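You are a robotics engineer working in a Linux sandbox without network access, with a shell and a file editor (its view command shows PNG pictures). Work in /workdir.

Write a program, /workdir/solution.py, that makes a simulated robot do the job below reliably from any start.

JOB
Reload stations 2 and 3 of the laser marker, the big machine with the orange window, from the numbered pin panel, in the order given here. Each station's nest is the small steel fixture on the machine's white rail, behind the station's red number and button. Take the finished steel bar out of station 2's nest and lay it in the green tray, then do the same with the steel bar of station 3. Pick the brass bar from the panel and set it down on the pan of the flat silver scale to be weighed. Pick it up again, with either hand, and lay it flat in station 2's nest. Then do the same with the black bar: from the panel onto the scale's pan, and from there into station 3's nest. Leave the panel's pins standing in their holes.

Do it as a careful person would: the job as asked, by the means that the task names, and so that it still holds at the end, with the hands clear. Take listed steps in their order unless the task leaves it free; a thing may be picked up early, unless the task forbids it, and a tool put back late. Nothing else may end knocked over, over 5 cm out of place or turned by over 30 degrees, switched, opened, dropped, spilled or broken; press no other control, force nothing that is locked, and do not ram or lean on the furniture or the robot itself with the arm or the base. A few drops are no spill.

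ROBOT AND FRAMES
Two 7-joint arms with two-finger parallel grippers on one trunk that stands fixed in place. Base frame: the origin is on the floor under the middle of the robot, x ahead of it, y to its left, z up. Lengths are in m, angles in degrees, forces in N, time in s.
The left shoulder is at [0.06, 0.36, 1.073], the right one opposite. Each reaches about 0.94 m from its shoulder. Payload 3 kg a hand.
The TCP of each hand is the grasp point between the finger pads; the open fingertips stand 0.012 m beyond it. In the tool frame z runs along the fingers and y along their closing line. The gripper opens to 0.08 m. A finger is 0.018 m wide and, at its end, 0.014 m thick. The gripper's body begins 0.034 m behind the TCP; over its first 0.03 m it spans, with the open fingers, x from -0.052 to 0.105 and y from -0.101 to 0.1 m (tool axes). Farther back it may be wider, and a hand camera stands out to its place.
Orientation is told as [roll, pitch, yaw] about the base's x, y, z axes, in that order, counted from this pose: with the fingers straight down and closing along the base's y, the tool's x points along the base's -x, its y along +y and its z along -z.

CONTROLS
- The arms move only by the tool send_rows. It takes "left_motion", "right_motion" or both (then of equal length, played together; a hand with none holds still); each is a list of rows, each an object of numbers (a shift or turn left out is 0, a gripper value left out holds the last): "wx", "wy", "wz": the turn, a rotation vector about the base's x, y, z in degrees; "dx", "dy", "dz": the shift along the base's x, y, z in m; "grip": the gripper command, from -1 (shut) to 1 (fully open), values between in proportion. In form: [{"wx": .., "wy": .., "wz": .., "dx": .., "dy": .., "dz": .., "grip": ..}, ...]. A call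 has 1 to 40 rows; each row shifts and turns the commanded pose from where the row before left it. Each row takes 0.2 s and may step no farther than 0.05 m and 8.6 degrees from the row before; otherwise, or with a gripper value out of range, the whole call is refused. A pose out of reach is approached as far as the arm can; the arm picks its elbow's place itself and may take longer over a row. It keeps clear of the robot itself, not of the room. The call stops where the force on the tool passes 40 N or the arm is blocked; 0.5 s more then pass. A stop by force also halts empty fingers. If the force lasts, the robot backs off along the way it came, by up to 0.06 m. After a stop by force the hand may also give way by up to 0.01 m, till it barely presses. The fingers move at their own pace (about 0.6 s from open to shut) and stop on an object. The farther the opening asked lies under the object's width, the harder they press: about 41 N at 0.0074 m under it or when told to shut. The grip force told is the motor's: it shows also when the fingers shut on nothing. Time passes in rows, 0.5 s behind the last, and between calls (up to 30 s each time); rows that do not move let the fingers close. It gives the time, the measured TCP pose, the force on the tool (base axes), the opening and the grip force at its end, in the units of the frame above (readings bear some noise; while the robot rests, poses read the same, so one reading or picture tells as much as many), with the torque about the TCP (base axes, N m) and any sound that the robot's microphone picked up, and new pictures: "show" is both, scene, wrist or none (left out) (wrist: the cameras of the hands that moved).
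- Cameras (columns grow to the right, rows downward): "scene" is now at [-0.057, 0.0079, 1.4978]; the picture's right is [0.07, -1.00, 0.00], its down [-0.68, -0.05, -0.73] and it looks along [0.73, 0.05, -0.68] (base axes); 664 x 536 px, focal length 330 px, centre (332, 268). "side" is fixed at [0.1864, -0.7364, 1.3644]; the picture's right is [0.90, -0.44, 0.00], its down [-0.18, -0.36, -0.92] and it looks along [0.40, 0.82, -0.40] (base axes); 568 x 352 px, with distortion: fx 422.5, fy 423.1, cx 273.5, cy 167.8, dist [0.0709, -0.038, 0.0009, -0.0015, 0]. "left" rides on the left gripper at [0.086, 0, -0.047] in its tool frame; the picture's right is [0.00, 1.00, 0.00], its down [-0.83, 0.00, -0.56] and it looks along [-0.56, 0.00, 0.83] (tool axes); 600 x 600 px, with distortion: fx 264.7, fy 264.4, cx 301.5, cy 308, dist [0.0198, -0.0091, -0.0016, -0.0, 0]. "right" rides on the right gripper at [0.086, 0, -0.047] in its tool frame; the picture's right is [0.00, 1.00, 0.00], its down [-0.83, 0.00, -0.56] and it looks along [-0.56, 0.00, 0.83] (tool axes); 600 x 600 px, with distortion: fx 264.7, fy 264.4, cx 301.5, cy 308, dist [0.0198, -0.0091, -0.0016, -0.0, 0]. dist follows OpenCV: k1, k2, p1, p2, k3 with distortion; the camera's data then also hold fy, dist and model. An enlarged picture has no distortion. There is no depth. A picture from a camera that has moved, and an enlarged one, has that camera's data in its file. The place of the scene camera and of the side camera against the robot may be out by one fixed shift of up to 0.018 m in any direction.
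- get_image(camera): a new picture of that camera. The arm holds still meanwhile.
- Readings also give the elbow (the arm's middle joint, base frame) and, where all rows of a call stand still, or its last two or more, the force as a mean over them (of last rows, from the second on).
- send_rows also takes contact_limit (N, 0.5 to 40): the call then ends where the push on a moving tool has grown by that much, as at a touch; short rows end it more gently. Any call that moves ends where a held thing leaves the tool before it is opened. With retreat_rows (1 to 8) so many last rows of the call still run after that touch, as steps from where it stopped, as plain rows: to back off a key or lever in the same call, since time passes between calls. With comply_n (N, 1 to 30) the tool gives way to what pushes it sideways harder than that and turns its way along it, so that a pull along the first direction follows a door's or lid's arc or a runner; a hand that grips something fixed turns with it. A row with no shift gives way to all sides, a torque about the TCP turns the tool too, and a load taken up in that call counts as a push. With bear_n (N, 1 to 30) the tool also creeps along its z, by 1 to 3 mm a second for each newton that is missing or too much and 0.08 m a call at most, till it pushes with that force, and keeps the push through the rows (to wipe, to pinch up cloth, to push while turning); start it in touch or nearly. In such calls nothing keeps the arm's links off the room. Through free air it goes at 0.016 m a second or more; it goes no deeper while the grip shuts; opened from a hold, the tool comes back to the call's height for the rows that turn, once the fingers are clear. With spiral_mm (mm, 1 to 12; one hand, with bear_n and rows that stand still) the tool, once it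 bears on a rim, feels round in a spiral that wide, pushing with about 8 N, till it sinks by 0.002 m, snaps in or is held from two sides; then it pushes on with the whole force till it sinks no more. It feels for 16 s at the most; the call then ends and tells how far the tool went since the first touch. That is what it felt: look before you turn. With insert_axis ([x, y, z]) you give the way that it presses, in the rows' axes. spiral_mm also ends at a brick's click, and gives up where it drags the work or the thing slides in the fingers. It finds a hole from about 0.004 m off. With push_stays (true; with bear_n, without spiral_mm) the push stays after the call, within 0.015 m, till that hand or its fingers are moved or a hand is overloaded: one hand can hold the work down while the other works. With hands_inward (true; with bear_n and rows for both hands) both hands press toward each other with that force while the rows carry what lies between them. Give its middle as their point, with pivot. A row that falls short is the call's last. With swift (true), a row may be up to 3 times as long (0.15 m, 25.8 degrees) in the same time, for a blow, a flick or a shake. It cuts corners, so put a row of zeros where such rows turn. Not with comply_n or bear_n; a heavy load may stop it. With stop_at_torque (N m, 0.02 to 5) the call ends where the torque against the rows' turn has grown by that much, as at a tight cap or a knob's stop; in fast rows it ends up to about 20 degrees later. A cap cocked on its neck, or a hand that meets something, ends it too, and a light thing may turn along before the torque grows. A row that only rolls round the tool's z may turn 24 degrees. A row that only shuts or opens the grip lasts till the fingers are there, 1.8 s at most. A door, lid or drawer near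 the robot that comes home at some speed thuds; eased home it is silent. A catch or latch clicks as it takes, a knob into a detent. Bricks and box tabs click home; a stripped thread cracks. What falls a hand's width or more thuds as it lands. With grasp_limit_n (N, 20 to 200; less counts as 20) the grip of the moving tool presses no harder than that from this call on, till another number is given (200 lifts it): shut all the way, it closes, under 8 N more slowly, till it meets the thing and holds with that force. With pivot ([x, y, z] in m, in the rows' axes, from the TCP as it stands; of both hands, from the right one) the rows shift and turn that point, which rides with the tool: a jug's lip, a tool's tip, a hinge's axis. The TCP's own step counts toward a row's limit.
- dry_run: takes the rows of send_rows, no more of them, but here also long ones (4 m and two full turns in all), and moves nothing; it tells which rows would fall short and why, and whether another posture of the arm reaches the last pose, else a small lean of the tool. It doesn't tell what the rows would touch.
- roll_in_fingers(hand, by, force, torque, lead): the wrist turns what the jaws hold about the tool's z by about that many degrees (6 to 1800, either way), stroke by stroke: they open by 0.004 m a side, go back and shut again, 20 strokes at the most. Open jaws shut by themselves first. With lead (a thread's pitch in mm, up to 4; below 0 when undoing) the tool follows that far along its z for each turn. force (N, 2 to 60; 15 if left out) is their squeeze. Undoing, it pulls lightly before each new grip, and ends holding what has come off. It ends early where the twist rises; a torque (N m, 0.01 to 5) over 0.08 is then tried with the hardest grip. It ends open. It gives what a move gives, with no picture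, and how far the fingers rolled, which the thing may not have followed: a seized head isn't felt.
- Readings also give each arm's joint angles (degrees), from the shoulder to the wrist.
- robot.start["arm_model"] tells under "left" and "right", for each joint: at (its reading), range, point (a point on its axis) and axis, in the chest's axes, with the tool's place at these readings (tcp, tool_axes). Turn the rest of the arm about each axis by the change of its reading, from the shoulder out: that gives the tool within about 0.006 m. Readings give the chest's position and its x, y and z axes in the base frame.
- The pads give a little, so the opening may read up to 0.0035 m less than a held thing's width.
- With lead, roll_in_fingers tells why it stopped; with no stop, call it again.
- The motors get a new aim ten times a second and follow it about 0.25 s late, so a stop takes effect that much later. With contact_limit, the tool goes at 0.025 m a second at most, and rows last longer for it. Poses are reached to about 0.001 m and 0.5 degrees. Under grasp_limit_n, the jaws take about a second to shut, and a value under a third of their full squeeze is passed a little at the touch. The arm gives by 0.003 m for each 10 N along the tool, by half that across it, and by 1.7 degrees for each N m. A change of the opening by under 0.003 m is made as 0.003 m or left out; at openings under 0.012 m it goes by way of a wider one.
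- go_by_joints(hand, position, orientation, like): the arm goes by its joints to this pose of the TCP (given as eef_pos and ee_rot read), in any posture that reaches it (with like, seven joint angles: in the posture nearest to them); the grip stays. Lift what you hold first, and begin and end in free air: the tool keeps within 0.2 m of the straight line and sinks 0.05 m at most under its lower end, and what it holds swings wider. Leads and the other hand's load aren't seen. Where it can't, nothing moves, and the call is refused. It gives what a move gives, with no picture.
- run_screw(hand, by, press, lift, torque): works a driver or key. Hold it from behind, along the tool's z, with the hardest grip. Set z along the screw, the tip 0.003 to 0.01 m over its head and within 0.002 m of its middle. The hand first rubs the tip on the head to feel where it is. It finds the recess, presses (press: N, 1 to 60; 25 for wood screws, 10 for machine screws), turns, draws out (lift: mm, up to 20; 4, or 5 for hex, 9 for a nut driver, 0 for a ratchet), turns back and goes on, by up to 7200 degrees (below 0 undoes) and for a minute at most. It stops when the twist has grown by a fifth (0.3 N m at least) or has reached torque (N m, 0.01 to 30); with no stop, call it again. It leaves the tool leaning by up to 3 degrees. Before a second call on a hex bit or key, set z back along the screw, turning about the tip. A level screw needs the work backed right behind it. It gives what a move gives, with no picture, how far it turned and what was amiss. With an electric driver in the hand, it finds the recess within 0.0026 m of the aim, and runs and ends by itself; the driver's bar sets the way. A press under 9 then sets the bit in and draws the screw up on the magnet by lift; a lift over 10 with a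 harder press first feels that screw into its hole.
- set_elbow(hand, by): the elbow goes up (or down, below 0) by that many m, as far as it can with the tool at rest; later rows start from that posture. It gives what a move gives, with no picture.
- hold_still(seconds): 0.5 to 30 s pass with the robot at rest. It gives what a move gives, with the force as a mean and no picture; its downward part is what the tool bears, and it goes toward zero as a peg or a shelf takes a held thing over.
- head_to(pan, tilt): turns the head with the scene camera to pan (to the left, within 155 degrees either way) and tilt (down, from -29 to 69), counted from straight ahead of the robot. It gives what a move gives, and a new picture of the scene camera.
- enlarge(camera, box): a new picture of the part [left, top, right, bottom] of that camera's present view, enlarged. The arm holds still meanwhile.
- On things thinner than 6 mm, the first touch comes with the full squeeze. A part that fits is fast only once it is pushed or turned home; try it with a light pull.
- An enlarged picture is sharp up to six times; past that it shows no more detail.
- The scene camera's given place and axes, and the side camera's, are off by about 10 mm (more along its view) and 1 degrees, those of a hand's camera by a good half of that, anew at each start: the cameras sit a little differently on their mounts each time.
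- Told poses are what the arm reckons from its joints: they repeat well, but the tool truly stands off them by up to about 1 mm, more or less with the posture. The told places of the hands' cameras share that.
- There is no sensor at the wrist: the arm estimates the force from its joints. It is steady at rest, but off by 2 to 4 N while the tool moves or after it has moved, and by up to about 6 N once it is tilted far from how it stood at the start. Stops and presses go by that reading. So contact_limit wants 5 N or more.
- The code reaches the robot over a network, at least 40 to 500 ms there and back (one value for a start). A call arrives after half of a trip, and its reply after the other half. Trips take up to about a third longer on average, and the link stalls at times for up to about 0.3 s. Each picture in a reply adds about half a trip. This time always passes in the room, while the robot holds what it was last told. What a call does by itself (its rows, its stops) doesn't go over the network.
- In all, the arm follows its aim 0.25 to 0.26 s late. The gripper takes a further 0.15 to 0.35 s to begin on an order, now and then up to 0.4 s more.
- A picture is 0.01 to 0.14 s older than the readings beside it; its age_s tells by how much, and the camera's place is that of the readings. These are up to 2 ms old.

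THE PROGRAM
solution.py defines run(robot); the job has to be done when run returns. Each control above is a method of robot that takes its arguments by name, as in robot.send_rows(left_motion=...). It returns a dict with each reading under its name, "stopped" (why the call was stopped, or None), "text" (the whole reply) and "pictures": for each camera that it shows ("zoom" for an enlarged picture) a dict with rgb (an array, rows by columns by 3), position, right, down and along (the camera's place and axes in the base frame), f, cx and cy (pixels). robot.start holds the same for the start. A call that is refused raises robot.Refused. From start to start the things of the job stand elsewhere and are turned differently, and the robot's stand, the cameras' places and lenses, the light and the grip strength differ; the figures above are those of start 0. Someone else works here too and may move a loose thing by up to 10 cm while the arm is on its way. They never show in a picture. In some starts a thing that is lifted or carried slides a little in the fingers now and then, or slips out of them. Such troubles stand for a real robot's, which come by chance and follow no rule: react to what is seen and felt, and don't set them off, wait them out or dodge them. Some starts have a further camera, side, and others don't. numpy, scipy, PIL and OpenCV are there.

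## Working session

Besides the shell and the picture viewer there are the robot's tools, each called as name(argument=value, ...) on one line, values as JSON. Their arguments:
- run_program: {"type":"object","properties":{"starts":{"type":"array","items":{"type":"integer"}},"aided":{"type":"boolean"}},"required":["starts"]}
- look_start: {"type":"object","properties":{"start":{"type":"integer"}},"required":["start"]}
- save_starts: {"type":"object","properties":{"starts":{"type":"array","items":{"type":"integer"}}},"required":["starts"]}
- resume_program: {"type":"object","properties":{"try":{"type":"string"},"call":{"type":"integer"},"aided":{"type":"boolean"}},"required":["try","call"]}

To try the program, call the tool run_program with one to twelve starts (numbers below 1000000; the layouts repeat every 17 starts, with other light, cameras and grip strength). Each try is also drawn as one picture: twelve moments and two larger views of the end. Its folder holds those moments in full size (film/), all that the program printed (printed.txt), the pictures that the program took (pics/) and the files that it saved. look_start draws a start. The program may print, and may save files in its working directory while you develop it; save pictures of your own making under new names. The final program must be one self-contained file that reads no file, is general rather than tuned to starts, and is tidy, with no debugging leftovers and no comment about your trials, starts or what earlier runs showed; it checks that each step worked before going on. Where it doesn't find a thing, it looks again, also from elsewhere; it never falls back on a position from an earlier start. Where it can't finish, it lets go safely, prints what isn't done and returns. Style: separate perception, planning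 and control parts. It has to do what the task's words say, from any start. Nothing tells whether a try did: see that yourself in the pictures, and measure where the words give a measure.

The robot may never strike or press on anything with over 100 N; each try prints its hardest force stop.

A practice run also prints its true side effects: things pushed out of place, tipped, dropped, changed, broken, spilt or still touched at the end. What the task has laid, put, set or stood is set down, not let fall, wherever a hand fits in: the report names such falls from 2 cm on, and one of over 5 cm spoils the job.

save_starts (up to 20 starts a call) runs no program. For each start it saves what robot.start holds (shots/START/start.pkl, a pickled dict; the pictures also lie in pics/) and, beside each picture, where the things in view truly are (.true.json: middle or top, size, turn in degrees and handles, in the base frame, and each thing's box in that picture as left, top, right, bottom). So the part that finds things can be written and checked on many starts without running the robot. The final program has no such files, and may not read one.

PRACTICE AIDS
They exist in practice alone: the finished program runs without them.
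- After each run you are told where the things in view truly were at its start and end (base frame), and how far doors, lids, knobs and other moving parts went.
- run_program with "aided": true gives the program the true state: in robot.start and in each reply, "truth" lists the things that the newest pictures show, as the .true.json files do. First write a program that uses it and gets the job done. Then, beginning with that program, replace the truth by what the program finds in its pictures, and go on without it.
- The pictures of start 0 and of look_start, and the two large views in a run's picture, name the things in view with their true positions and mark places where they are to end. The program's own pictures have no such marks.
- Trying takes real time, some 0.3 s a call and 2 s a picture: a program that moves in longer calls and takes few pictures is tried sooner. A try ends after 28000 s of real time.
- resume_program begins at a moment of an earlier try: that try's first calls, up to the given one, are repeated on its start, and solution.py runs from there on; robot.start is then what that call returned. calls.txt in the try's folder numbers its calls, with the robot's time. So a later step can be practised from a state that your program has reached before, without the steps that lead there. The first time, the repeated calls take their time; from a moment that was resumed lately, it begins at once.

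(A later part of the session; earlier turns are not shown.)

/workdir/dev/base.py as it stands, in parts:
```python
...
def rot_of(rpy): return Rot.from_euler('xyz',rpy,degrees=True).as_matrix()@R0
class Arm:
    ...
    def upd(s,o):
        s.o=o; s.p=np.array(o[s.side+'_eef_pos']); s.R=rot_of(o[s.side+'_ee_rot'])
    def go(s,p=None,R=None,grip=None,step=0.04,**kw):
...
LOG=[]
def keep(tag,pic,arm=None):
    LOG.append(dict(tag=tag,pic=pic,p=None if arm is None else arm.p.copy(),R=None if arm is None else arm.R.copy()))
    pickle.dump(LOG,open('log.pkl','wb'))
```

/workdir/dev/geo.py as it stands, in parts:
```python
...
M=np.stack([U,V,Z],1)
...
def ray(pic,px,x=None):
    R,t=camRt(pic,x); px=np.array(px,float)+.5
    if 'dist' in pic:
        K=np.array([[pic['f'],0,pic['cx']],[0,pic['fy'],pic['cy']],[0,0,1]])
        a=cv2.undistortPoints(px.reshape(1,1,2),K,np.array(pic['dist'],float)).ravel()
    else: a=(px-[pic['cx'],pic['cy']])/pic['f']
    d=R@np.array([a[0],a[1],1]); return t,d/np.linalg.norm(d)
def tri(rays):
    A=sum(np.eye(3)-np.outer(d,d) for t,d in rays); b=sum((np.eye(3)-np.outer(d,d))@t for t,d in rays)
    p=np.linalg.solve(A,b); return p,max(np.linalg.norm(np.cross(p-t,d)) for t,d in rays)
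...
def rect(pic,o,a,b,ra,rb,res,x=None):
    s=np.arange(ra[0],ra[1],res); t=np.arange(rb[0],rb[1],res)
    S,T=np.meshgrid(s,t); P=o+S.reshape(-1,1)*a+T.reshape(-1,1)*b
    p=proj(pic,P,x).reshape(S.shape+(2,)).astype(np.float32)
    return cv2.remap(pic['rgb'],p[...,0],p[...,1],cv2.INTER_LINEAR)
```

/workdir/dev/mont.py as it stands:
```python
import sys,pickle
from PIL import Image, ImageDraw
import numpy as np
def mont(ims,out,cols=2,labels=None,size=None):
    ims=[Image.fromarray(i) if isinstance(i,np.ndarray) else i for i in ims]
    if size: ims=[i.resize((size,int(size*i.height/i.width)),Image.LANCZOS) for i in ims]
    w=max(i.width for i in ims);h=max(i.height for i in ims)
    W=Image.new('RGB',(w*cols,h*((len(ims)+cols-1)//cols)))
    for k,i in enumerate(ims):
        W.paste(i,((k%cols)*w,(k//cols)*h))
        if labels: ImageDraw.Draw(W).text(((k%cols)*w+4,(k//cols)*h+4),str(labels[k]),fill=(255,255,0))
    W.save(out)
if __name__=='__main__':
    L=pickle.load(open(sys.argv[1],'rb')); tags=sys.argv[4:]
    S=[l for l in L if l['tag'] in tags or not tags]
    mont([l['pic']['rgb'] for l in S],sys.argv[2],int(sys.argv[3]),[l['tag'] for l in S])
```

View /tmp/a.png

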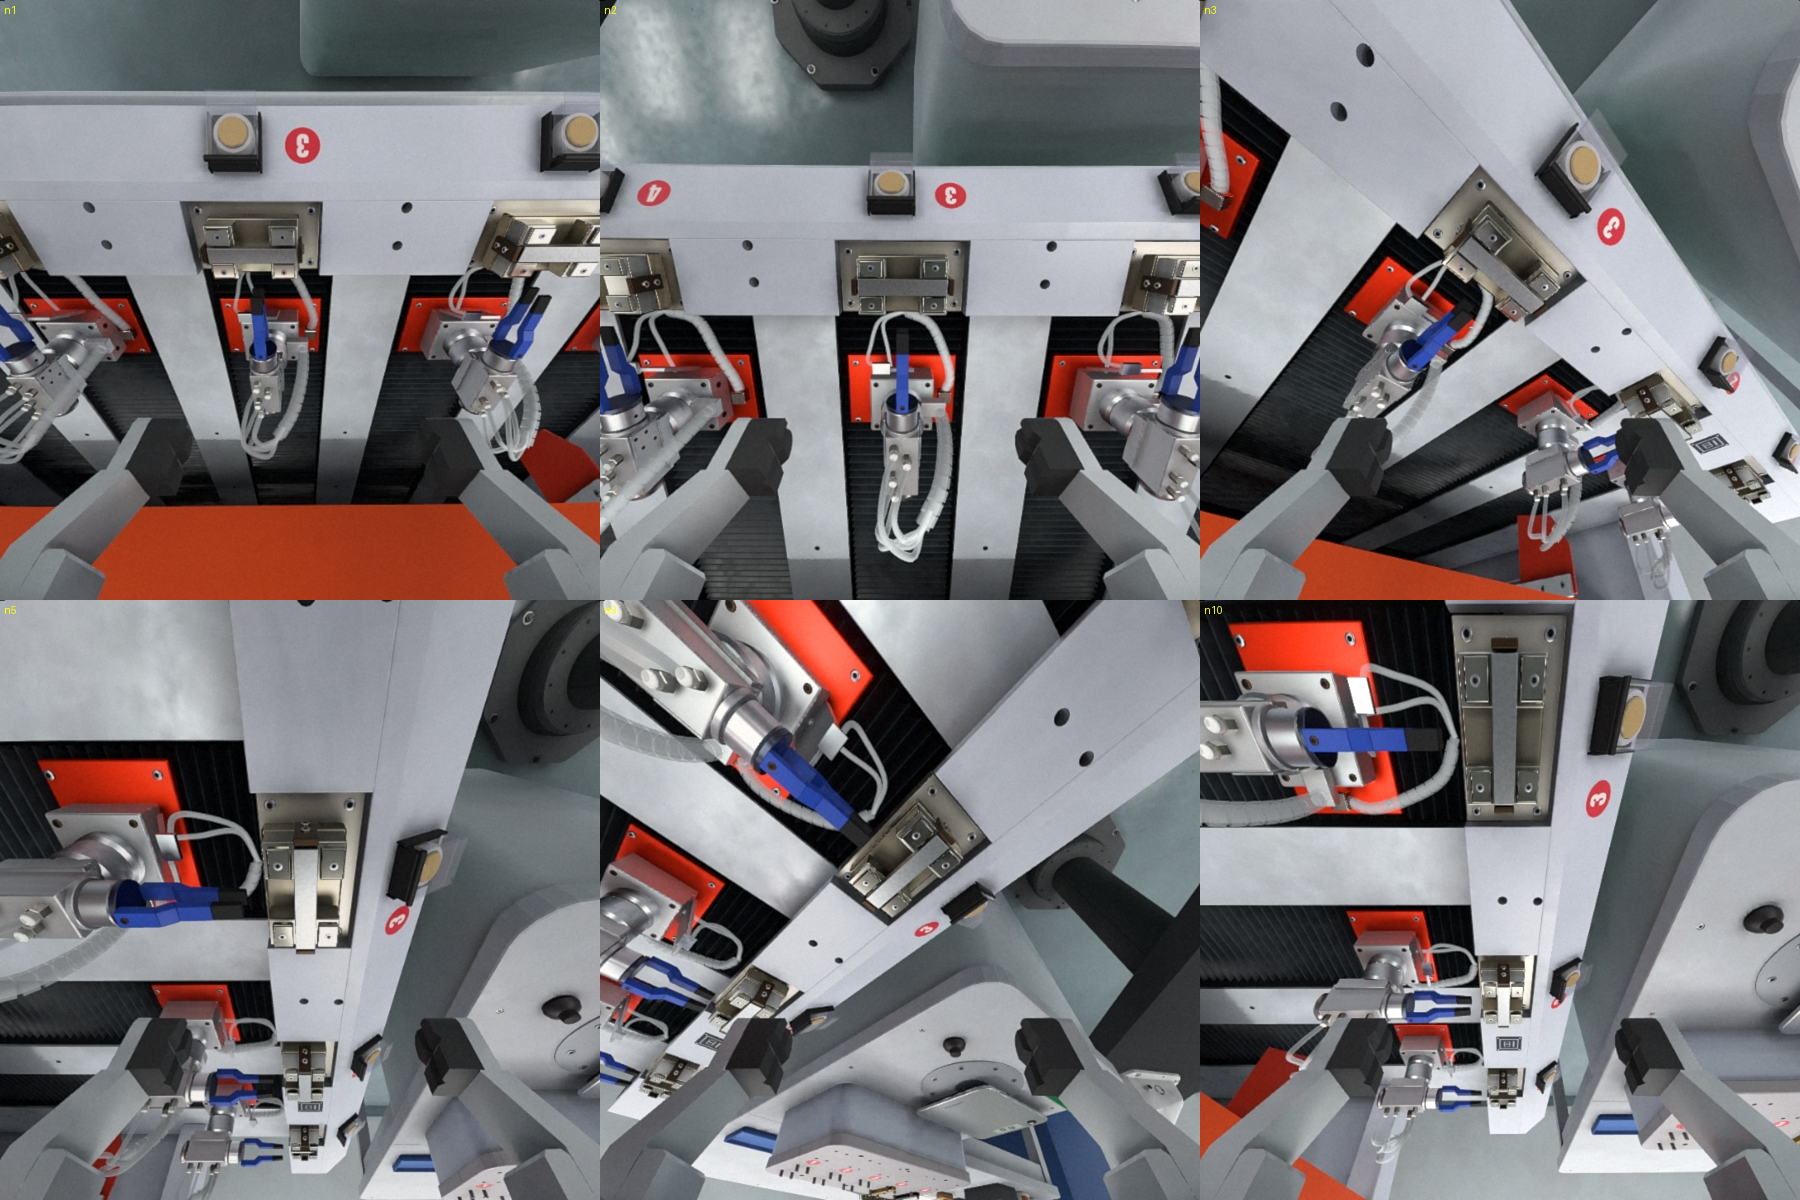

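```bash
cd /workdir; cat > dev/m2.py <<'E'
from geo import *
from mont import mont
np.set_printoptions(suppress=True,precision=2)
L={l['tag']:l for l in pickle.load(open('runs/003_start0/log.pkl','rb'))}
x,c=pickle.load(open('dev/cal0.pkl','rb'))
def T(name,**o):
    p,e=tri([ray(L[t]['pic'],px,x) for t,px in o.items()]); print(name,(p-c)@M*1e3,'err %.2f'%(e*1e3))
T('jaw screw',n5=(123,320),n9=(172,166),n10=(114,140),n2=(302,408))
T('fitting front',n5=(36,315),n9=(92,80),n10=(13,150),n2=(308,466))
T('disc3',n1=(302,145),n2=(350,195),n3=(411,227),n9=(326,329),n10=(398,198))
T('disc4',n1=(302,145),n2=(350,195))
T('railhole',n1=(406,208),n2=(451,246),n3=(426,331),n5=(339,401),n10=(338,301))
T('railhole2',n1=(397,245),n2=(445,284),n3=(395,349),n5=(304,401),n10=(302,301))
T('button',n1=(232,132),n2=(290,182),n3=(385,162),n10=(434,117))
T('hose top',n1=(258,455),n2=(302,558))
T('knob',n5=(568,414),n9=(353,443),n10=(565,317))
T('orange bottom',n1=(300,505),n3=(100,541))
# rectified disc
ims=[]
P=c+M@np.array([0.047,0.07,-0.03])
for t in ['n1','n2','n3']:
    ims.append(rect(L[t]['pic'],c,U,-V,(-.09,.09),(-.09,.09),.0003,x))
mont(ims,'/tmp/a.png',3)
E
python3 dev/m2.py
```

```text
jaw screw [ -0.22 -98.17  15.04] err 0.55
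fitting front [   1.39 -149.28   13.4 ] err 9.16
disc3 [ 40.36  72.48 -36.18] err 0.54
disc4 [ 40.55  72.56 -37.45] err 0.03
railhole [123.66  31.2  -21.5 ] err 0.86
railhole2 [123.88  -0.85 -22.3 ] err 0.49
button [ -9.84  81.6  -29.21] err 1.00
hose top [  -1.03 -174.16   72.49] err 1.55
knob [149.1  254.31 -28.17] err 4.62
orange bottom [  35.94 -304.04   74.3 ] err 5.58
```

```bash
cd /workdir; cat dev/base.py > solution.py; cat >> solution.py <<'E'
def lean(yaw,l): return Rot.from_euler('z',yaw,degrees=True).as_matrix()@rot_of([0,-l,0])
def run(robot):
    st=robot.start
    R=Arm(robot,'right',st); L=Arm(robot,'left',st)
    n3=np.array([0.681,-0.408,0.921]); n2=np.array([0.858,-0.231,0.921]); b=np.array([0.722,0.318,0.965])
    u=np.array([1,1,0])/2**.5; v=np.array([-1,1,0])/2**.5; z=np.array([0,0,1.])
    def rows(A,rs,**kw):
        p=A.p.copy(); o=robot.send_rows(**{A.side+'_motion':rs},**kw); A.upd(o)
        print(rs[0],len(rs),'moved',np.round((A.p-p)*1e3,1),A.p,o[A.side+'_ee_rot'],o['stopped'],o[A.side+'_ft_force'],o[A.side+'_opening'],o[A.side+'_grasp_force'],o['clock']); return o
    def zoom(A,tag,box):
        o=robot.enlarge(camera=A.side,box=box); keep(tag,o['pictures']['zoom'],A); LOG[-1]['open']=A.o[A.side+'_opening']
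    L.go(b+0.03*z,lean(45,0),grip=-0.4)
    for r in [dict(),dict(),dict(dx=.0003),dict(dx=.0003),dict(dx=.0003),dict(dx=.0003),dict(dx=-.0003),dict(dx=-.0003),dict(dx=-.0003),dict(dx=-.0003),dict(dy=.001),dict(dy=-.001),dict(dz=.0005),dict(dz=.0005),dict(dz=-.0005),dict(dz=-.0005),dict(wz=.3),dict(wz=.3),dict(wz=-.3),dict(wz=-.3)]:
        rows(L,[r])
    for i in range(3): L.go(b+0.03*z,lean(45,0))
    L.go(b+0.015*z,lean(45,0))
    o=rows(L,[dict(dz=-.001)]*15,contact_limit=5); print(o['text'])
    rows(L,[dict()]*2)
    rows(L,[dict(dz=.001)])
    rows(L,[dict(dz=.001)])
    o=rows(L,[dict(grip=-1)]); print(o['text'])
    zoom(L,'grasped',[200,300,400,500])
    rows(L,[dict(dz=.01)]*3)
    zoom(L,'lifted',[200,300,400,500])
    L.go([0.537,0.121,1.02]); o=robot.get_image(camera='left'); keep('overscale',o['pictures']['left'],L)
    L.go([0.537,0.121,0.912])
    o=rows(L,[dict(dz=-.001)]*15,contact_limit=5); print(o['text'])
    rows(L,[dict(grip=-.4)]); rows(L,[dict(dz=.02)]*4); o=robot.get_image(camera='left'); keep('onscale',o['pictures']['left'],L)
    L.go([0.5,0.4,1.15])
    R.go(n2+0.08*z,lean(45,15),grip=-.45)
    R.go(n2+0.03*z); zoom(R,'n2hover',[200,250,400,450])
    R.go(n2+0.008*z,step=.01); zoom(R,'n2down',[200,300,400,500])
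    o=rows(R,[dict(grip=-1)]); zoom(R,'n2grasp',[200,300,400,500])
    rows(R,[dict(dz=.005)]*3); zoom(R,'n2up',[200,280,400,480])
    o=robot.dry_run(right_motion=[dict(dz=.2)]); print(o)
    R.go([0.45,0.0,1.05]);o=robot.get_image(camera='right'); keep('overtray',o['pictures']['right'],R)
    R.go([0.358,0.052,0.95]);o=robot.get_image(camera='right'); keep('overtray2',o['pictures']['right'],R)
    R.go([0.358,0.052,0.90])
    o=rows(R,[dict(dz=-.001)]*20,contact_limit=5); print(o['text'])
    rows(R,[dict(grip=-.4)]); rows(R,[dict(dz=.02)]*4); o=robot.get_image(camera='right'); keep('intray',o['pictures']['right'],R)
E
```

```text
(no output)
```

run_program(starts=[0], aided=true)

```text
start 0: the program ran to its end; ended at 67 s after 60 calls; force stops 0; side effects: none; picture: runs/004_start0/film.png
truly, at the start (base frame, m): steel bar middle [0.858, -0.231, 0.921], turned 135.0 degrees; done tray top [0.358, 0.052, 0.879], turned 135.0 degrees; steel bar middle [0.681, -0.408, 0.921], turned 135.0 degrees; brass bar middle [0.722, 0.318, 0.965], turned 135.0 degrees; parts scale pan top [0.537, 0.121, 0.894], turned -135.0 degrees; station two nest top [0.858, -0.231, 0.918], turned 135.0 degrees; black aluminium bar middle [0.672, 0.368, 0.965], turned 135.0 degrees; station three nest top [0.681, -0.408, 0.918], turned 135.0 degrees; locating pin middle [0.646, 0.357, 0.963], turned 135.0 degrees; locating pin middle [0.661, 0.342, 0.963], turned 135.0 degrees; locating pin middle [0.683, 0.394, 0.963], turned 135.0 degrees; locating pin middle [0.698, 0.379, 0.963], turned 135.0 degrees; locating pin middle [0.696, 0.307, 0.963], turned 135.0 degrees; locating pin middle [0.711, 0.292, 0.963], turned 135.0 degrees; locating pin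 middle [0.733, 0.344, 0.963], turned 135.0 degrees; locating pin middle [0.748, 0.329, 0.963], turned 135.0 degrees
truly, at the end (base frame, m): steel bar middle [0.568, -0.065, 0.881], turned 110.0 degrees; done tray top [0.357, 0.054, 0.879], turned 135.0 degrees; steel bar middle [0.681, -0.408, 0.921], turned 135.0 degrees; brass bar middle [0.537, 0.121, 0.897], turned 135.0 degrees; parts scale pan top [0.537, 0.121, 0.894], turned -135.0 degrees; station two nest top [0.858, -0.231, 0.918], turned 135.0 degrees; black aluminium bar middle [0.672, 0.368, 0.965], turned 135.0 degrees; station three nest top [0.681, -0.408, 0.918], turned 135.0 degrees; marked-parts tray middle [0.357, 0.054, 0.881], turned 135.0 degrees; parts scale tare button middle [0.424, 0.156, 0.894], slid to -0.0 (shut 0.0, open 0.002); parts scale middle [0.524, 0.134, 0.885], turned -135.0 degrees; locating pin middle [0.646, 0.357, 0.963], turned 135.0 degrees; locating pin middle [0.661, 0.342, 0.963], turned 135.0 degrees; locating pin middle [0.696, 0.307, 0.963], turned 135.0 degrees; locating pin middle [0.711, 0.292, 0.963], turned 135.0 degrees; locating pin middle [0.733, 0.344, 0.963], turned 135.0 degrees
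truly, parts that move: parts scale tare button slides from 0 (shut) to 2 (open) mm: -0 at the start, -0 to -0 on the way, -0 at the end; station three button flap turns from 0 (shut) to 115 (open) degrees: -0 at the start, -0 to -0 on the way, -0 at the end; station three start button slides from 0 (shut) to 4 (open) mm: -0 at the start, -0 to -0 on the way, -0 at the end; station two upper jaw slides from 0 (shut) to 4 (open) mm: -0 at the start, -0 to -0 on the way, -0 at the end; station two lower jaw slides from 0 (shut) to 4 (open) mm: -0 at the start, -0 to -0 on the way, -0 at the end; station two start button slides from 0 (shut) to 4 (open) mm: -0 at the start, -0 to -0 on the way, -0 at the end; station two button flap turns from 0 (shut) to 115 (open) degrees: -0 at the start, -0 to -0 on the way, -0 at the end; station two swivel head turns from 0 (shut) to 180 (open) degrees: 0 at the start, 0 to 0 on the way, 0 at the end
t_open': [0.0, 180.0]}, {'name': 'station two lift', 'centre': [0.963, -0.336, 0.862], 'moves': 'slides', 'axis': [0.0, 0.0, 1.0], 'now': -0.0, 'shut_open': [0.0, 0.011]}, {'name': 'station two carriage', 'centre': [0.96, -0.33, 0.842], 'moves': 'slides', 'axis': [-0.71, 0.71, 0.0], 'now': 0.0, 'shut_open': [-0.26, 0.046]}, {'name': 'station three upper jaw', 'centre': [0.732, -0.459, 0.931], 'moves': 'slides', 'axis': [0.0, 0.0, -1.0], 'now': -0.0, 'shut_open': [0.0, 0.004]}], 'pictures': {}}
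right -> [0.45 0.   1.05] got [ 0.5256 -0.0432  1.0306] [-0.3, -15.0, 45.1] stopped in row 11 (right hand): the held thing left the tool; the commanded pose is now the measured one [-0.1, 0.1, 0.4] 0.0 [13.7, -1.0, 20.1, 130.7, 5.0, 35.6, -14.8]
right -> [0.358 0.052 0.95 ] got [0.358  0.0524 0.9506] [-0.4, -15.1, 45.0] None [1.5, 0.1, 1.0] 0.0 [22.5, -0.9, 31.7, 144.6, -6.5, 21.4, 15.1]
right -> [0.358 0.052 0.9  ] got [0.358  0.0521 0.8999] [-0.4, -15.1, 45.1] None [1.0, 0.0, 0.5] 0.0 [23.5, 7.6, 28.2, 144.7, -22.2, 14.6, 26.7]
{'dz': -0.001} 20 moved [ 0.4 -0.3 -7.4] [0.3584 0.0518 0.8925] [-0.3, -15.0, 45.1] stopped in row 10 (right hand): the force on the tool changed by as much as was asked; the commanded pose now lies on the row's line, as far along as the tool got [1.6, 0.4, 0.9] 0.0 28.7 63.4
clock: 63.4
left_eef_pos: [0.4998, 0.3996, 1.1501]
left_ee_rot: [-0.2, -0.2, 44.7]
left_ft_force: [-0.1, -0.3, 0.3]
left_wrist_torque: [-0.02, -0.04, 0.14]
left_opening: 0.0238
left_grasp_force: 0.0
left_joint angles: [4.8, -21.6, -8.7, 129.4, -3.3, 71.8, 42.4]
left_elbow: [0.021, 0.3758, 1.3968]
right_eef_pos: [0.3584, 0.0518, 0.8925]
right_ee_rot: [-0.3, -15.0, 45.1]
right_ft_force: [1.6, 0.4, 0.9]
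right_wrist_torque: [-0.01, 0.27, -0.05]
right_opening: 0.0
right_grasp_force: 28.7
right_joint angles: [24.2, 8.8, 27.1, 144.5, -24.4, 13.8, 28.5]
right_elbow: [0.1549, -0.2761, 1.374]
right joints allow a turn about the tool's z of: [100.0, -270.0]
chest position: [-0.0001, 0.0001, 1.0729]
chest axes: [[1.0, 0.0, 0.0], [0.0, 1.0, 0.0], [0.0, 0.0, 1.0]]
head pan, tilt: [4.2, 42.7]
stopped in row 10 (right hand): the force on the tool changed by as much as was asked; the commanded pose now lies on the row's line, as far along as the tool got
{'grip': -0.4} 1 moved [ 0.  -0.1  0.1] [0.3584 0.0517 0.8926] [-0.3, -15.0, 45.1] None [1.7, 0.4, 0.7] 0.024 0.2 64.8
{'dz': 0.02} 4 moved [ 0.   0.4 79.6] [0.3584 0.0521 0.9722] [-0.2, -15.0, 45.0] None [1.3, 1.6, 0.6] 0.024 0.2 66.3
```

```bash
cd /workdir; grep -v -E "^(left|right)_|^chest|^head|^clock" runs/004_start0/printed.txt | cut -c1-330 | head -70; grep -n -i "sound\|thud" runs/004_start0/printed.txt | cut -c1-300; python3 dev/mont.py runs/004_start0/log.pkl /tmp/a.png 3 lifted overscale onscale n2hover n2down n2grasp n2up overtray overtray2
```

```text
left -> [0.722 0.318 0.995] got [0.7219 0.3179 0.9948] [0.2, -0.2, 45.3] None [0.7, -0.9, 1.0] 0.0242 [5.1, 24.0, -1.7, 97.0, 0.5, 59.1, 48.7]
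{} 1 moved [ 0.   0.1 -0.1] [0.7219 0.318  0.9947] [0.1, -0.2, 45.1] None [0.7, -0.7, 0.2] 0.0242 0.2 2.8
{} 1 moved [0. 0. 0.] [0.7219 0.318  0.9947] [0.1, -0.2, 45.1] None [1.0, -0.8, -0.1] 0.0242 0.1 3.7
{'dx': 0.0003} 1 moved [0.  0.1 0. ] [0.7219 0.3181 0.9947] [0.1, -0.2, 45.1] None [0.9, -0.8, 0.2] 0.0242 0.1 4.6
{'dx': 0.0003} 1 moved [ 1.  -0.1  0. ] [0.7229 0.318  0.9947] [0.1, -0.2, 45.1] None [0.2, -1.0, 0.2] 0.0242 0.1 5.5
{'dx': 0.0003} 1 moved [0.  0.  0.1] [0.7229 0.318  0.9948] [0.1, -0.2, 45.1] None [0.3, -0.9, 0.2] 0.0242 0.1 6.5
{'dx': 0.0003} 1 moved [0. 0. 0.] [0.7229 0.318  0.9948] [0.1, -0.2, 45.1] None [0.3, -0.8, 0.3] 0.0242 0.1 7.4
{'dx': -0.0003} 1 moved [0. 0. 0.] [0.7229 0.318  0.9948] [0.1, -0.2, 45.1] None [0.1, -0.8, 0.1] 0.0242 0.1 8.3
{'dx': -0.0003} 1 moved [0. 0. 0.] [0.7229 0.318  0.9948] [0.1, -0.2, 45.1] None [0.2, -1.0, 0.2] 0.0242 0.0 9.3
{'dx': -0.0003} 1 moved [0. 0. 0.] [0.7229 0.318  0.9948] [0.1, -0.2, 45.1] None [0.3, -0.8, 0.1] 0.0242 0.1 10.2
{'dx': -0.0003} 1 moved [-1.1 -0.1 -0.2] [0.7218 0.3179 0.9946] [0.1, -0.2, 45.1] None [-0.3, -0.8, -1.1] 0.0242 0.1 11.1
{'dy': 0.001} 1 moved [ 0.   1.1 -0.1] [0.7218 0.319  0.9945] [0.1, -0.2, 45.1] None [-0.3, -0.6, -0.6] 0.0242 0.0 12.0
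{'dy': -0.001} 1 moved [ 0.3 -1.   0.4] [0.7221 0.318  0.9949] [0.1, -0.2, 45.1] None [0.2, 0.2, 0.0] 0.0242 0.1 13.0
{'dz': 0.0005} 1 moved [0.  0.1 0. ] [0.7221 0.3181 0.9949] [0.1, -0.2, 45.1] None [0.1, 0.2, 0.0] 0.0242 0.1 13.9
{'dz': 0.0005} 1 moved [-0.4 -0.2  0.8] [0.7217 0.3179 0.9957] [0.1, -0.2, 45.1] None [0.1, -0.4, 0.1] 0.0242 0.1 14.8
{'dz': -0.0005} 1 moved [ 0.   0.1 -1.2] [0.7217 0.318  0.9945] [0.1, -0.2, 45.1] None [0.5, -0.4, 1.1] 0.0242 0.0 15.7
{'dz': -0.0005} 1 moved [0.  0.  0.1] [0.7217 0.318  0.9946] [0.1, -0.2, 45.1] None [0.3, -0.4, 1.0] 0.0242 0.0 16.7
{'wz': 0.3} 1 moved [0. 0. 0.] [0.7217 0.318  0.9946] [0.1, -0.2, 45.1] None [0.3, -0.4, 1.1] 0.0242 0.1 17.6
{'wz': 0.3} 1 moved [0. 0. 0.] [0.7217 0.318  0.9946] [0.1, -0.2, 45.6] None [0.4, -0.8, 0.3] 0.0242 0.2 18.5
{'wz': -0.3} 1 moved [0. 0. 0.] [0.7217 0.318  0.9946] [0.1, -0.2, 45.6] None [0.4, -1.0, 0.4] 0.0242 0.0 19.4
{'wz': -0.3} 1 moved [0.  0.1 0. ] [0.7217 0.3181 0.9946] [0.1, -0.2, 45.0] None [0.4, -0.4, 0.8] 0.0242 0.1 20.4
left -> [0.722 0.318 0.995] got [0.7217 0.3182 0.9946] [-0.3, 0.1, 45.1] None [0.5, -0.9, 0.2] 0.0242 [4.9, 23.8, -1.5, 97.2, 1.0, 58.8, 48.0]
left -> [0.722 0.318 0.995] got [0.7227 0.3175 0.9954] [0.3, 0.1, 45.0] None [1.2, -1.0, 0.3] 0.0242 [5.1, 24.2, -1.6, 96.4, 0.6, 59.7, 48.3]
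left -> [0.722 0.318 0.995] got [0.7217 0.3179 0.995 ] [0.2, 0.1, 45.1] None [1.0, -0.7, 0.8] 0.0242 [5.0, 24.0, -1.6, 96.9, 0.7, 59.4, 48.3]
left -> [0.722 0.318 0.98 ] got [0.7221 0.3177 0.9797] [-0.1, -0.2, 45.1] None [0.2, -1.5, 1.2] 0.0242 [5.0, 24.8, -1.6, 98.1, 0.7, 56.9, 48.3]
{'dz': -0.001} 15 moved [-0.1  0.1 -4.8] [0.722  0.3178 0.9749] [-0.1, -0.2, 45.0] stopped in row 9 (left hand): the force on the tool changed by as much as was asked; the commanded pose now lies on the row's line, as far along as the tool got [0.7, -1.1, 1.3] 0.024 0.1 26.6
left joints allow a turn about the tool's z of: [280.0, -80.0]
stopped in row 9 (left hand): the force on the tool changed by as much as was asked; the commanded pose now lies on the row's line, as far along as the tool got
{} 2 moved [0. 0. 0.] [0.722  0.3178 0.9749] [-0.1, -0.3, 45.0] None [0.4, -1.3, 1.0] 0.0242 0.3 27.8
{'dz': 0.001} 1 moved [ 0.2 -0.1  1. ] [0.7222 0.3177 0.9759] [-0.1, -0.3, 45.0] None [0.2, -1.1, 0.2] 0.0242 0.2 28.7
{'dz': 0.001} 1 moved [-0.3  0.1  0.9] [0.7219 0.3178 0.9768] [-0.1, -0.3, 45.0] None [-0.3, -0.3, 0.1] 0.0242 0.0 29.6
{'grip': -1} 1 moved [ 0.   0.  -0.1] [0.7219 0.3178 0.9767] [-0.1, -0.3, 44.6] None [0.5, -0.8, -0.1] 0.0118 41.3 30.9
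left joints allow a turn about the tool's z of: [280.0, -80.0]
{'dz': 0.01} 3 moved [ 0.4  0.1 29.9] [0.7223 0.3179 1.0066] [-0.1, -0.2, 44.5] None [0.0, -1.4, -1.1] 0.0118 40.8 32.6
left -> [0.537 0.121 1.02 ] got [0.5366 0.1219 1.0199] [-0.2, -0.1, 44.7] None [1.5, -0.5, 0.3] 0.0118 [18.9, 0.6, 7.7, 125.8, -0.2, 53.4, 71.4]
left -> [0.537 0.121 0.912] got [0.5373 0.1204 0.9119] [-0.3, -0.1, 44.7] None [0.0, -0.8, 1.1] 0.0118 [19.0, 11.1, 7.6, 130.5, -2.4, 38.2, 73.0]
{'dz': -0.001} 15 moved [-0.2  0.2 -1.7] [0.5371 0.1206 0.9102] [-0.2, -0.2, 44.7] stopped in row 6 (left hand): the force on the tool changed by as much as was asked; the commanded pose now lies on the row's line, as far along as the tool got [0.3, -1.0, 1.4] 0.0118 41.4 38.8
left joints allow a turn about the tool's z of: [320.0, -50.0]
stopped in row 6 (left hand): the force on the tool changed by as much as was asked; the commanded pose now lies on the row's line, as far along as the tool got
{'grip': -0.4} 1 moved [0.1 0.  0. ] [0.5372 0.1206 0.9102] [-0.2, -0.2, 44.7] None [0.6, -1.3, 0.8] 0.0238 0.1 40.3
{'dz': 0.02} 4 moved [-0.7  0.3 80. ] [0.5365 0.1209 0.9902] [-0.3, -0.2, 44.7] None [1.4, -0.9, 0.6] 0.0238 0.0 41.8
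left -> [0.5  0.4  1.15] got [0.4997 0.3997 1.1503] [-0.4, -0.1, 44.7] None [0.2, -1.8, 0.6] 0.0238 [4.8, -21.6, -8.8, 129.4, -3.2, 71.7, 42.2]
right -> [ 0.858 -0.231  1.001] got [ 0.8571 -0.2306  1.0031] [-0.3, -15.0, 45.2] None [2.1, -0.1, 1.3] 0.0224 [1.3, 47.7, 10.3, 61.0, 1.5, 59.7, -38.3]
right -> [ 0.858 -0.231  0.951] got [ 0.8588 -0.2311  0.949 ] [-0.3, -15.0, 45.0] None [1.3, -0.3, 0.9] 0.0224 [1.2, 50.6, 10.2, 63.9, 1.4, 53.9, -38.8]
right -> [ 0.858 -0.231  0.929] got [ 0.8579 -0.2314  0.9288] [-0.3, -15.0, 45.0] None [2.1, -0.6, 2.1] 0.0224 [1.2, 51.6, 10.1, 65.0, 1.4, 51.8, -39.0]
{'grip': -1} 1 moved [0.1 0.  0. ] [ 0.858  -0.2314  0.9288] [-0.3, -15.0, 45.0] None [2.2, -0.7, 2.3] 0.012 41.0 51.6
{'dz': 0.005} 3 moved [-0.3  0.2 14.5] [ 0.8577 -0.2312  0.9433] [-0.2, -15.0, 45.0] None [1.1, -0.7, -0.4] 0.012 40.7 53.3
{'stopped': None, 'text': 'right hand would fall short: row 1 (row 1: the arm is stretched; short by 0.011 m and 0.0 degrees; no clear posture reaches the last pose from here; it does with the tool turned by [-20.0, -20.0, -8.0] degrees about the base axes)', 'right hand would fall short': 'row 1 (row 1: the arm is stretched; sh
right -> [0.45 0.   1.05] got [ 0.5256 -0.0432  1.0306] [-0.3, -15.0, 45.1] stopped in row 11 (right hand): the held thing left the tool; the commanded pose is now the measured one [-0.1, 0.1, 0.4] 0.0 [13.7, -1.0, 20.1, 130.7, 5.0, 35.6, -14.8]
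right -> [0.358 0.052 0.95 ] got [0.358  0.0524 0.9506] [-0.4, -15.1, 45.0] None [1.5, 0.1, 1.0] 0.0 [22.5, -0.9, 31.7, 144.6, -6.5, 21.4, 15.1]
right -> [0.358 0.052 0.9  ] got [0.358  0.0521 0.8999] [-0.4, -15.1, 45.1] None [1.0, 0.0, 0.5] 0.0 [23.5, 7.6, 28.2, 144.7, -22.2, 14.6, 26.7]
{'dz': -0.001} 20 moved [ 0.4 -0.3 -7.4] [0.3584 0.0518 0.8925] [-0.3, -15.0, 45.1] stopped in row 10 (right hand): the force on the tool changed by as much as was asked; the commanded pose now lies on the row's line, as far along as the tool got [1.6, 0.4, 0.9] 0.0 28.7 63.4
right joints allow a turn about the tool's z of: [100.0, -270.0]
stopped in row 10 (right hand): the force on the tool changed by as much as was asked; the commanded pose now lies on the row's line, as far along as the tool got
{'grip': -0.4} 1 moved [ 0.  -0.1  0.1] [0.3584 0.0517 0.8926] [-0.3, -15.0, 45.1] None [1.7, 0.4, 0.7] 0.024 0.2 64.8
{'dz': 0.02} 4 moved [ 0.   0.4 79.6] [0.3584 0.0521 0.9722] [-0.2, -15.0, 45.0] None [1.3, 1.6, 0.6] 0.024 0.2 66.3
```

View /tmp/a.png

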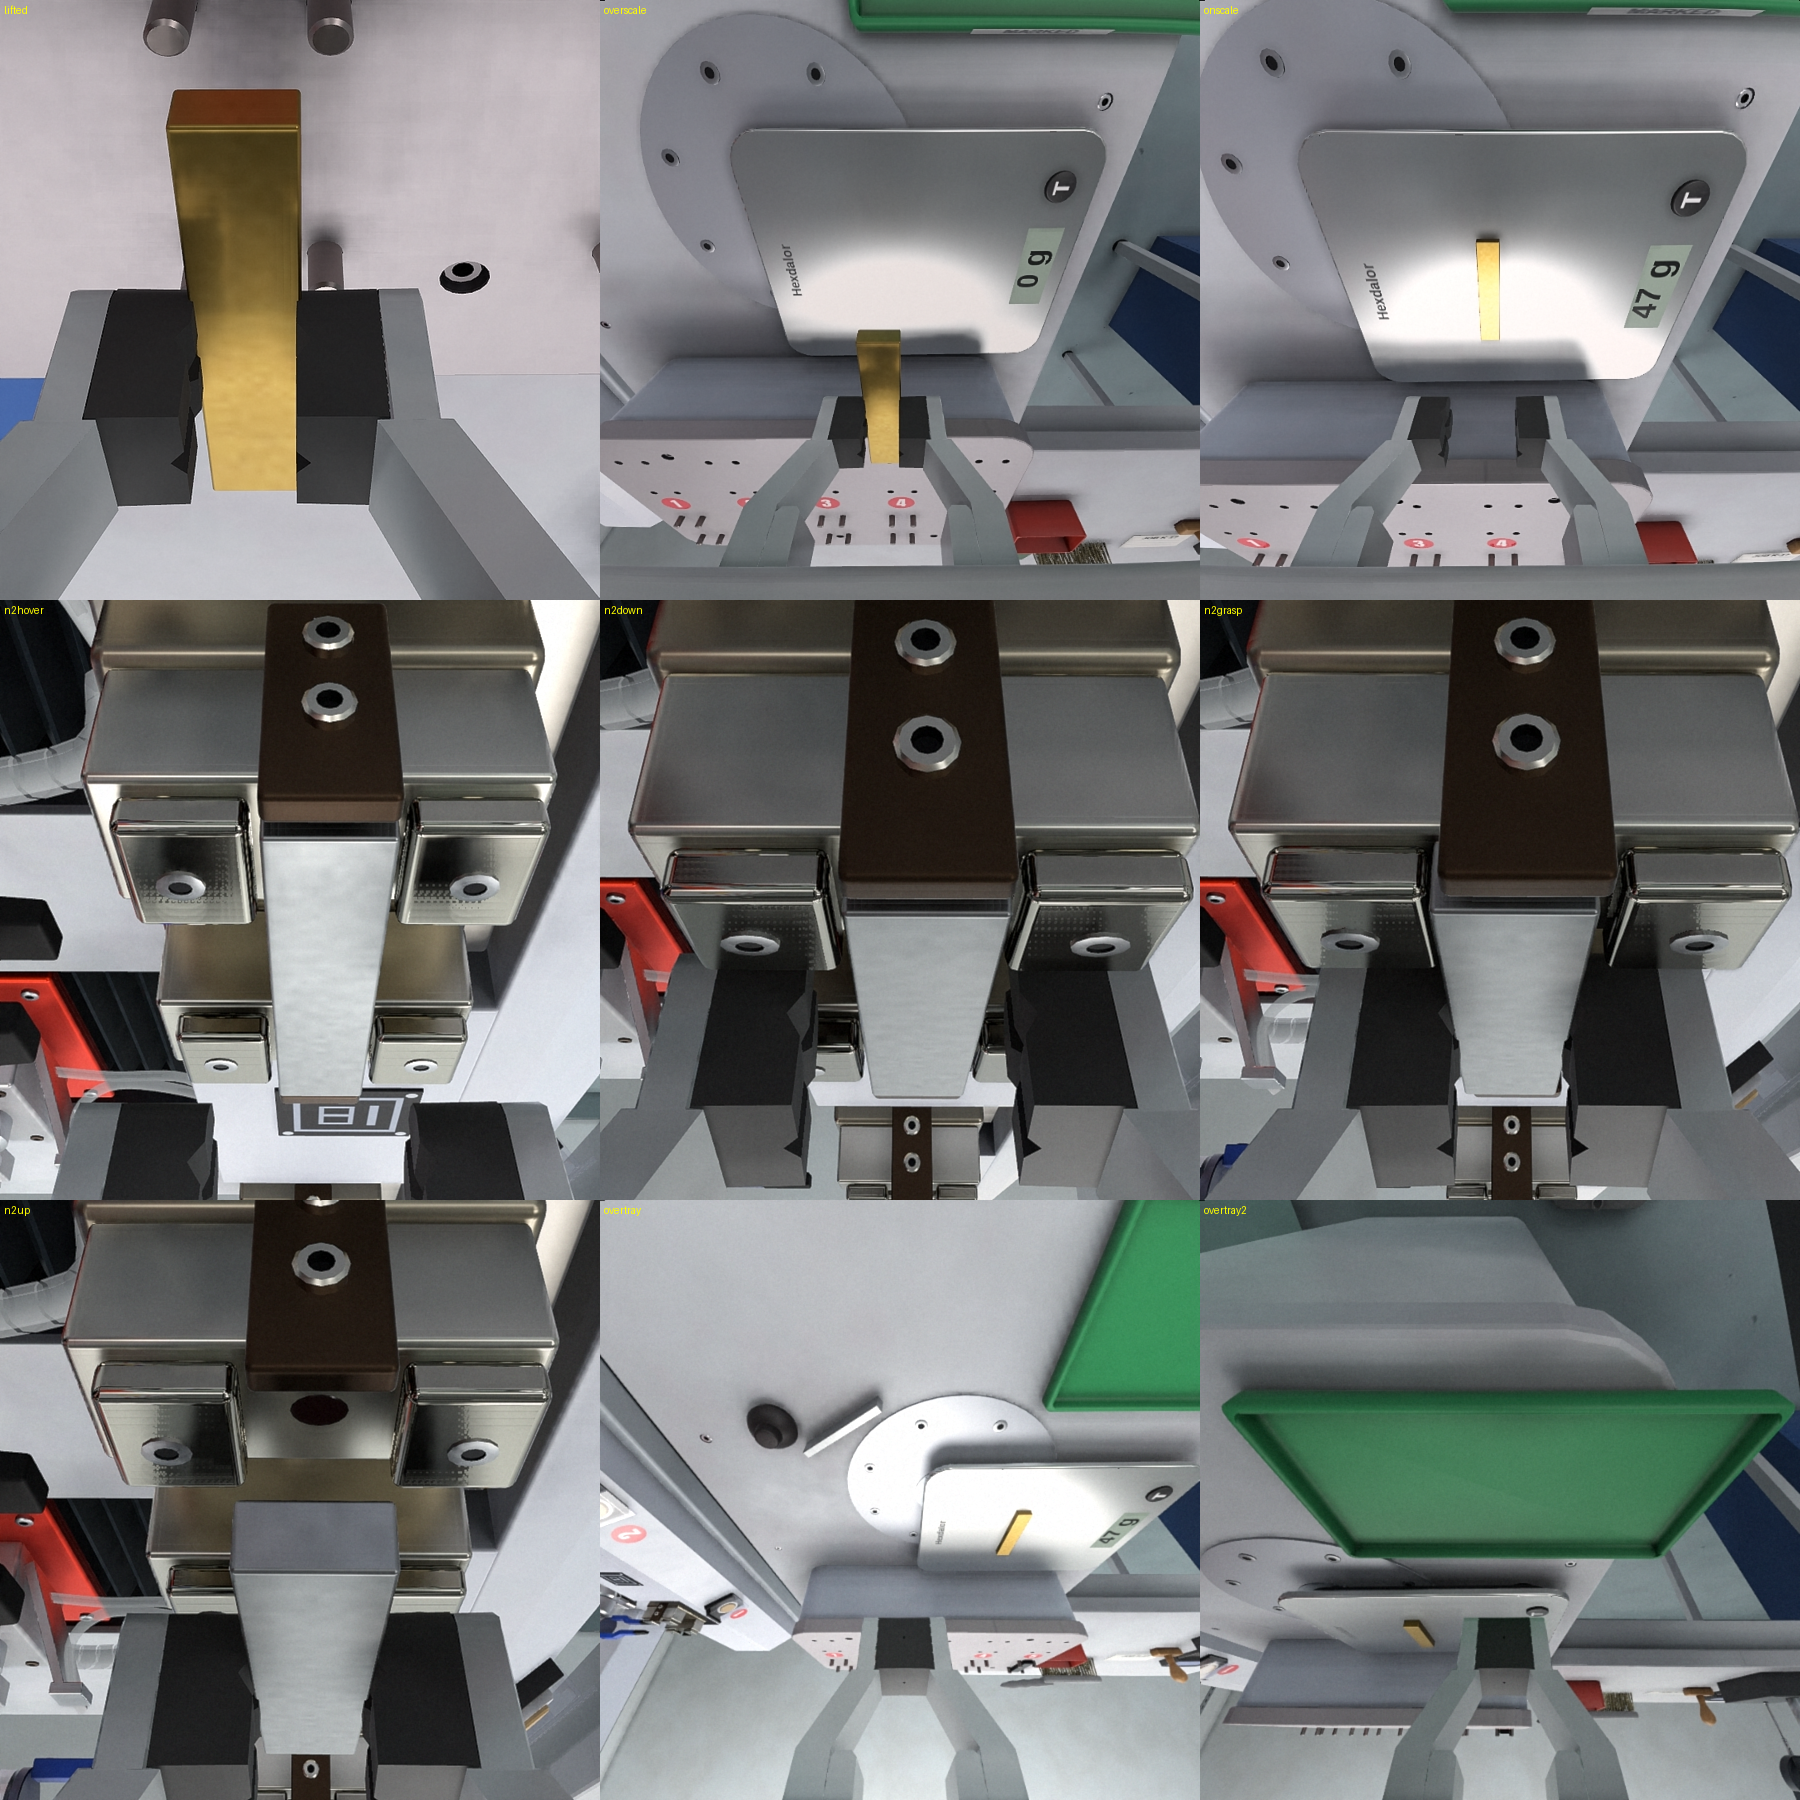

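```bash
cd /workdir; cat > dev/aided.py <<'E'
import numpy as np, pickle
from scipy.spatial.transform import Rotation as Rot
R0=np.diag([-1.,1,-1]); Z=np.array([0,0,1.])
def rot_of(rpy): return Rot.from_euler('xyz',rpy,degrees=True).as_matrix()@R0
def lean(yaw,l): return rot_of([0,-l,yaw])
class Lost(Exception): pass
LOG=[]; SEEN={}
class Arm:
    def __init__(s,robot,side,st):
        s.r=robot; s.side=side; s.upd(st); s.cp,s.cR=s.p.copy(),s.R.copy()
    def upd(s,o):
        s.o=o; s.p=np.array(o[s.side+'_eef_pos']); s.R=rot_of(o[s.side+'_ee_rot']); s.open=o[s.side+'_opening']
    def rows(s,rs,**kw):
        o=s.r.send_rows(**{s.side+'_motion':rs},**kw); s.upd(o)
        if o['stopped']:
            s.cp,s.cR=s.p.copy(),s.R.copy()
            if 'as was asked' not in o['stopped']: print(o['clock'],'STOP',s.p,o['stopped'][:70],[l for l in o['text'].split('\n') if 'sound' in l or 'heard' in l])
            if 'left the tool' in o['stopped']: raise Lost()
        return o
    def go(s,p=None,R=None,grip=None,step=0.03,**kw):
        p=s.cp if p is None else np.array(p,float); R=s.cR if R is None else R
        d=p-s.cp; w=Rot.from_matrix(R@s.cR.T).as_rotvec(degrees=True)
        n=max(1,int(np.ceil(max(np.linalg.norm(d)/step,np.linalg.norm(w)/8))))
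        row=dict(dx=d[0]/n,dy=d[1]/n,dz=d[2]/n,wx=w[0]/n,wy=w[1]/n,wz=w[2]/n)
        if grip is not None: row['grip']=grip
        s.cp,s.cR=p.copy(),R
        return s.rows([row]*n,**kw)
    def touch(s,dist):
        return s.go(s.cp-dist*Z,step=.001,contact_limit=5)
    def keep(s,tag,pic,o):
        LOG.append(dict(tag=tag,pic=pic,p=s.p.copy(),R=s.R.copy(),open=s.open,truth=o.get('truth'),side=s.side,clock=o['clock']))
    def shot(s,tag):
        o=s.r.get_image(camera=s.side); s.keep(tag,o['pictures'][s.side],o); return o
    def zoom(s,tag,box=None,at=None,half=100):
        if box is None:
            q=(at-s.p)@s.R-[0.086,0,-0.047]; d=q@[-.5627,0,.8266]
            c=np.clip([301.5+265*q[1]/d,308+265*(q@[-.8266,0,-.5627])/d],half,600-half).astype(int)
            box=[int(c[0]-half),int(c[1]-half),int(c[0]+half),int(c[1]+half)]
        o=s.r.enlarge(camera=s.side,box=box); s.keep(tag,o['pictures']['zoom'],o); return o
def pos(t): return np.array(t.get('centre',t.get('top')),float)
def find(o,name,near=None):
    c=[t for t in o['truth'] if t['name']==name]
    if not c: return SEEN.get(name)
    t=min(c,key=lambda t:0 if near is None else np.linalg.norm(pos(t)-near))
    if name in SEEN and 'steel' not in name and np.linalg.norm(pos(t)-pos(SEEN[name]))>.004 and 'bar' not in name: print(o['clock'],'MOVED',name,pos(SEEN[name]),pos(t),t.get('yaw'))
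    SEEN[name]=t; return t
def hyaw(t,ref=45): return (t['yaw']-90-ref+90)%180-90+ref
def tipz(l): return .012*np.cos(np.radians(l))+.009*np.sin(np.radians(l))
def pick(A,name,near,l,tag,nest=False):
    for k in range(4):
        A.go(near+.10*Z+[0,0,0],lean(45,l),grip=-.35)
        o=A.shot(tag+'_far'); A.zoom(tag+'_farz',at=near)
        t=find(o,name,near); c=pos(t); print(o['clock'],'pick',name,t['centre'],t['yaw'],t['tilt'],t['foot_top_z'],'expected',np.round(near,3))
        if np.linalg.norm(c-near)>.02: near=c; continue
        A.go(c+.03*Z,lean(hyaw(t),l)); o=A.zoom(tag+'_hover',at=c)
        t=find(o,name,c)
        if np.linalg.norm(pos(t)-c)>.003: print(o['clock'],'MOVED late',c,t); near=pos(t); continue
        foot=t['foot_top_z'][0]
        if nest and abs(foot-.918)<.002: A.go([c[0],c[1],foot+tipz(l)],step=.01)
        else:
            A.go([c[0],c[1],foot+tipz(l)+.004],step=.01); A.touch(.012); print('  touch',round(A.p[2]-foot-tipz(l),4)); A.go(A.cp+.0008*Z)
        A.go(grip=-1); print('  open',A.open)
        if A.open<.003: A.go(A.cp+.05*Z,grip=-.35); continue
        A.go(A.cp+.02*Z,step=.01); o=A.zoom(tag+'_held',[200,300,400,500]); inhand(A,o,name)
        return
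    raise RuntimeError('no pick')
def inhand(A,o,name):
    t=find(o,name,A.p); print('  inhand',np.round((pos(t)-A.p)@A.R*1e3),t['yaw'],t['tilt'],A.open); return t
def put(A,name,target,l,tag,carry,off=np.zeros(3)):
    t=SEEN[target]; A.go([*A.cp[:2],carry]); A.go([*(pos(t)+off)[:2],carry],lean(45,l))
    if 'nest' not in target:
        A.go([*(pos(t)+off)[:2],1.02]); o=A.shot(tag+'_far'); t=find(o,target)
    c=pos(t)+off
    A.go(c+(.018+tipz(l))*Z); o=A.zoom(tag+'_hover',[175,225,425,475]); b=inhand(A,o,name); find(o,target)
    d=c-pos(b); d[2]+=.003+.006
    if np.linalg.norm(d[:2])<.0015: d[:2]=0
    A.go(A.cp+d,step=.01); A.touch(.02); print('  put touch',round(A.p[2]-c[2]-tipz(l),4))
    A.go(grip=-.4); A.go(A.cp+.035*Z); o=A.zoom(tag+'_after',at=c); t=find(o,name,c); print(o['clock'],'placed',name,t['centre'],t['yaw'],t['tilt'],'goal',c)
    A.go([*A.cp[:2],carry])
    return pos(t)
def transfer(A,name,src,target,l,tag,carry,off=np.zeros(3),nest=False):
    for k in range(4):
        try:
            pick(A,name,src,l,tag+f'_pick{k}',nest); return put(A,name,target,l,tag+f'_put{k}',carry,off)
        except Lost:
            p=A.p.copy(); A.go([*A.cp[:2],1.08],grip=1); o=A.shot(tag+f'_lost{k}'); t=find(o,name,p); print('  LOST at',p,t)
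            o=A.r.get_image(camera='scene'); A.keep(tag+f'_lostscene{k}',o['pictures']['scene'],o)
            src=pos(t)
            if src[2]<.8: raise RuntimeError('floor')
def run(robot):
    try: job(robot)
    except RuntimeError as e: print('FAILED',e)
    finally: pickle.dump(LOG,open('log.pkl','wb'))
def job(robot):
    st=robot.start; R=Arm(robot,'right',st); L=Arm(robot,'left',st)
    V=np.array([-1,1,0])/2**.5
    for n in ['done tray','parts scale pan','station two nest','station three nest','brass bar','black aluminium bar']: find(st,n)
    for c,p in st['pictures'].items(): R.keep('start_'+c,p,st)
    for A in (R,L):
        A.zoom(A.side+'_f80',[100,250,500,600]); A.go(grip=-1); A.zoom(A.side+'_f0',[200,370,400,570]); A.go(grip=1)
    L.go([.45,.45,1.15])
    n2,n3=pos(SEEN['station two nest']),pos(SEEN['station three nest'])
    transfer(R,'steel bar',n2,'done tray',15,'s2',.98,.035*V,True)
    transfer(R,'steel bar',n3,'done tray',0,'s3',.98,-.035*V,True)
    for name,nest,l in (('brass bar','station two nest',15),('black aluminium bar','station three nest',0)):
        R.go([*R.cp[:2],1.05]); R.go([.55,-.3,1.08])
        c=transfer(L,name,pos(SEEN[name]),'parts scale pan',0,name[:3]+'L',1.005)
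        L.go([*L.cp[:2],1.08]); L.go([.5,.45,1.12])
        transfer(R,name,c,nest,l,name[:3]+'R',.98)
    R.go([*R.cp[:2],1.05]); R.go([.55,-.3,1.1])
E
cp dev/aided.py solution.py
```

```text
(no output)
```

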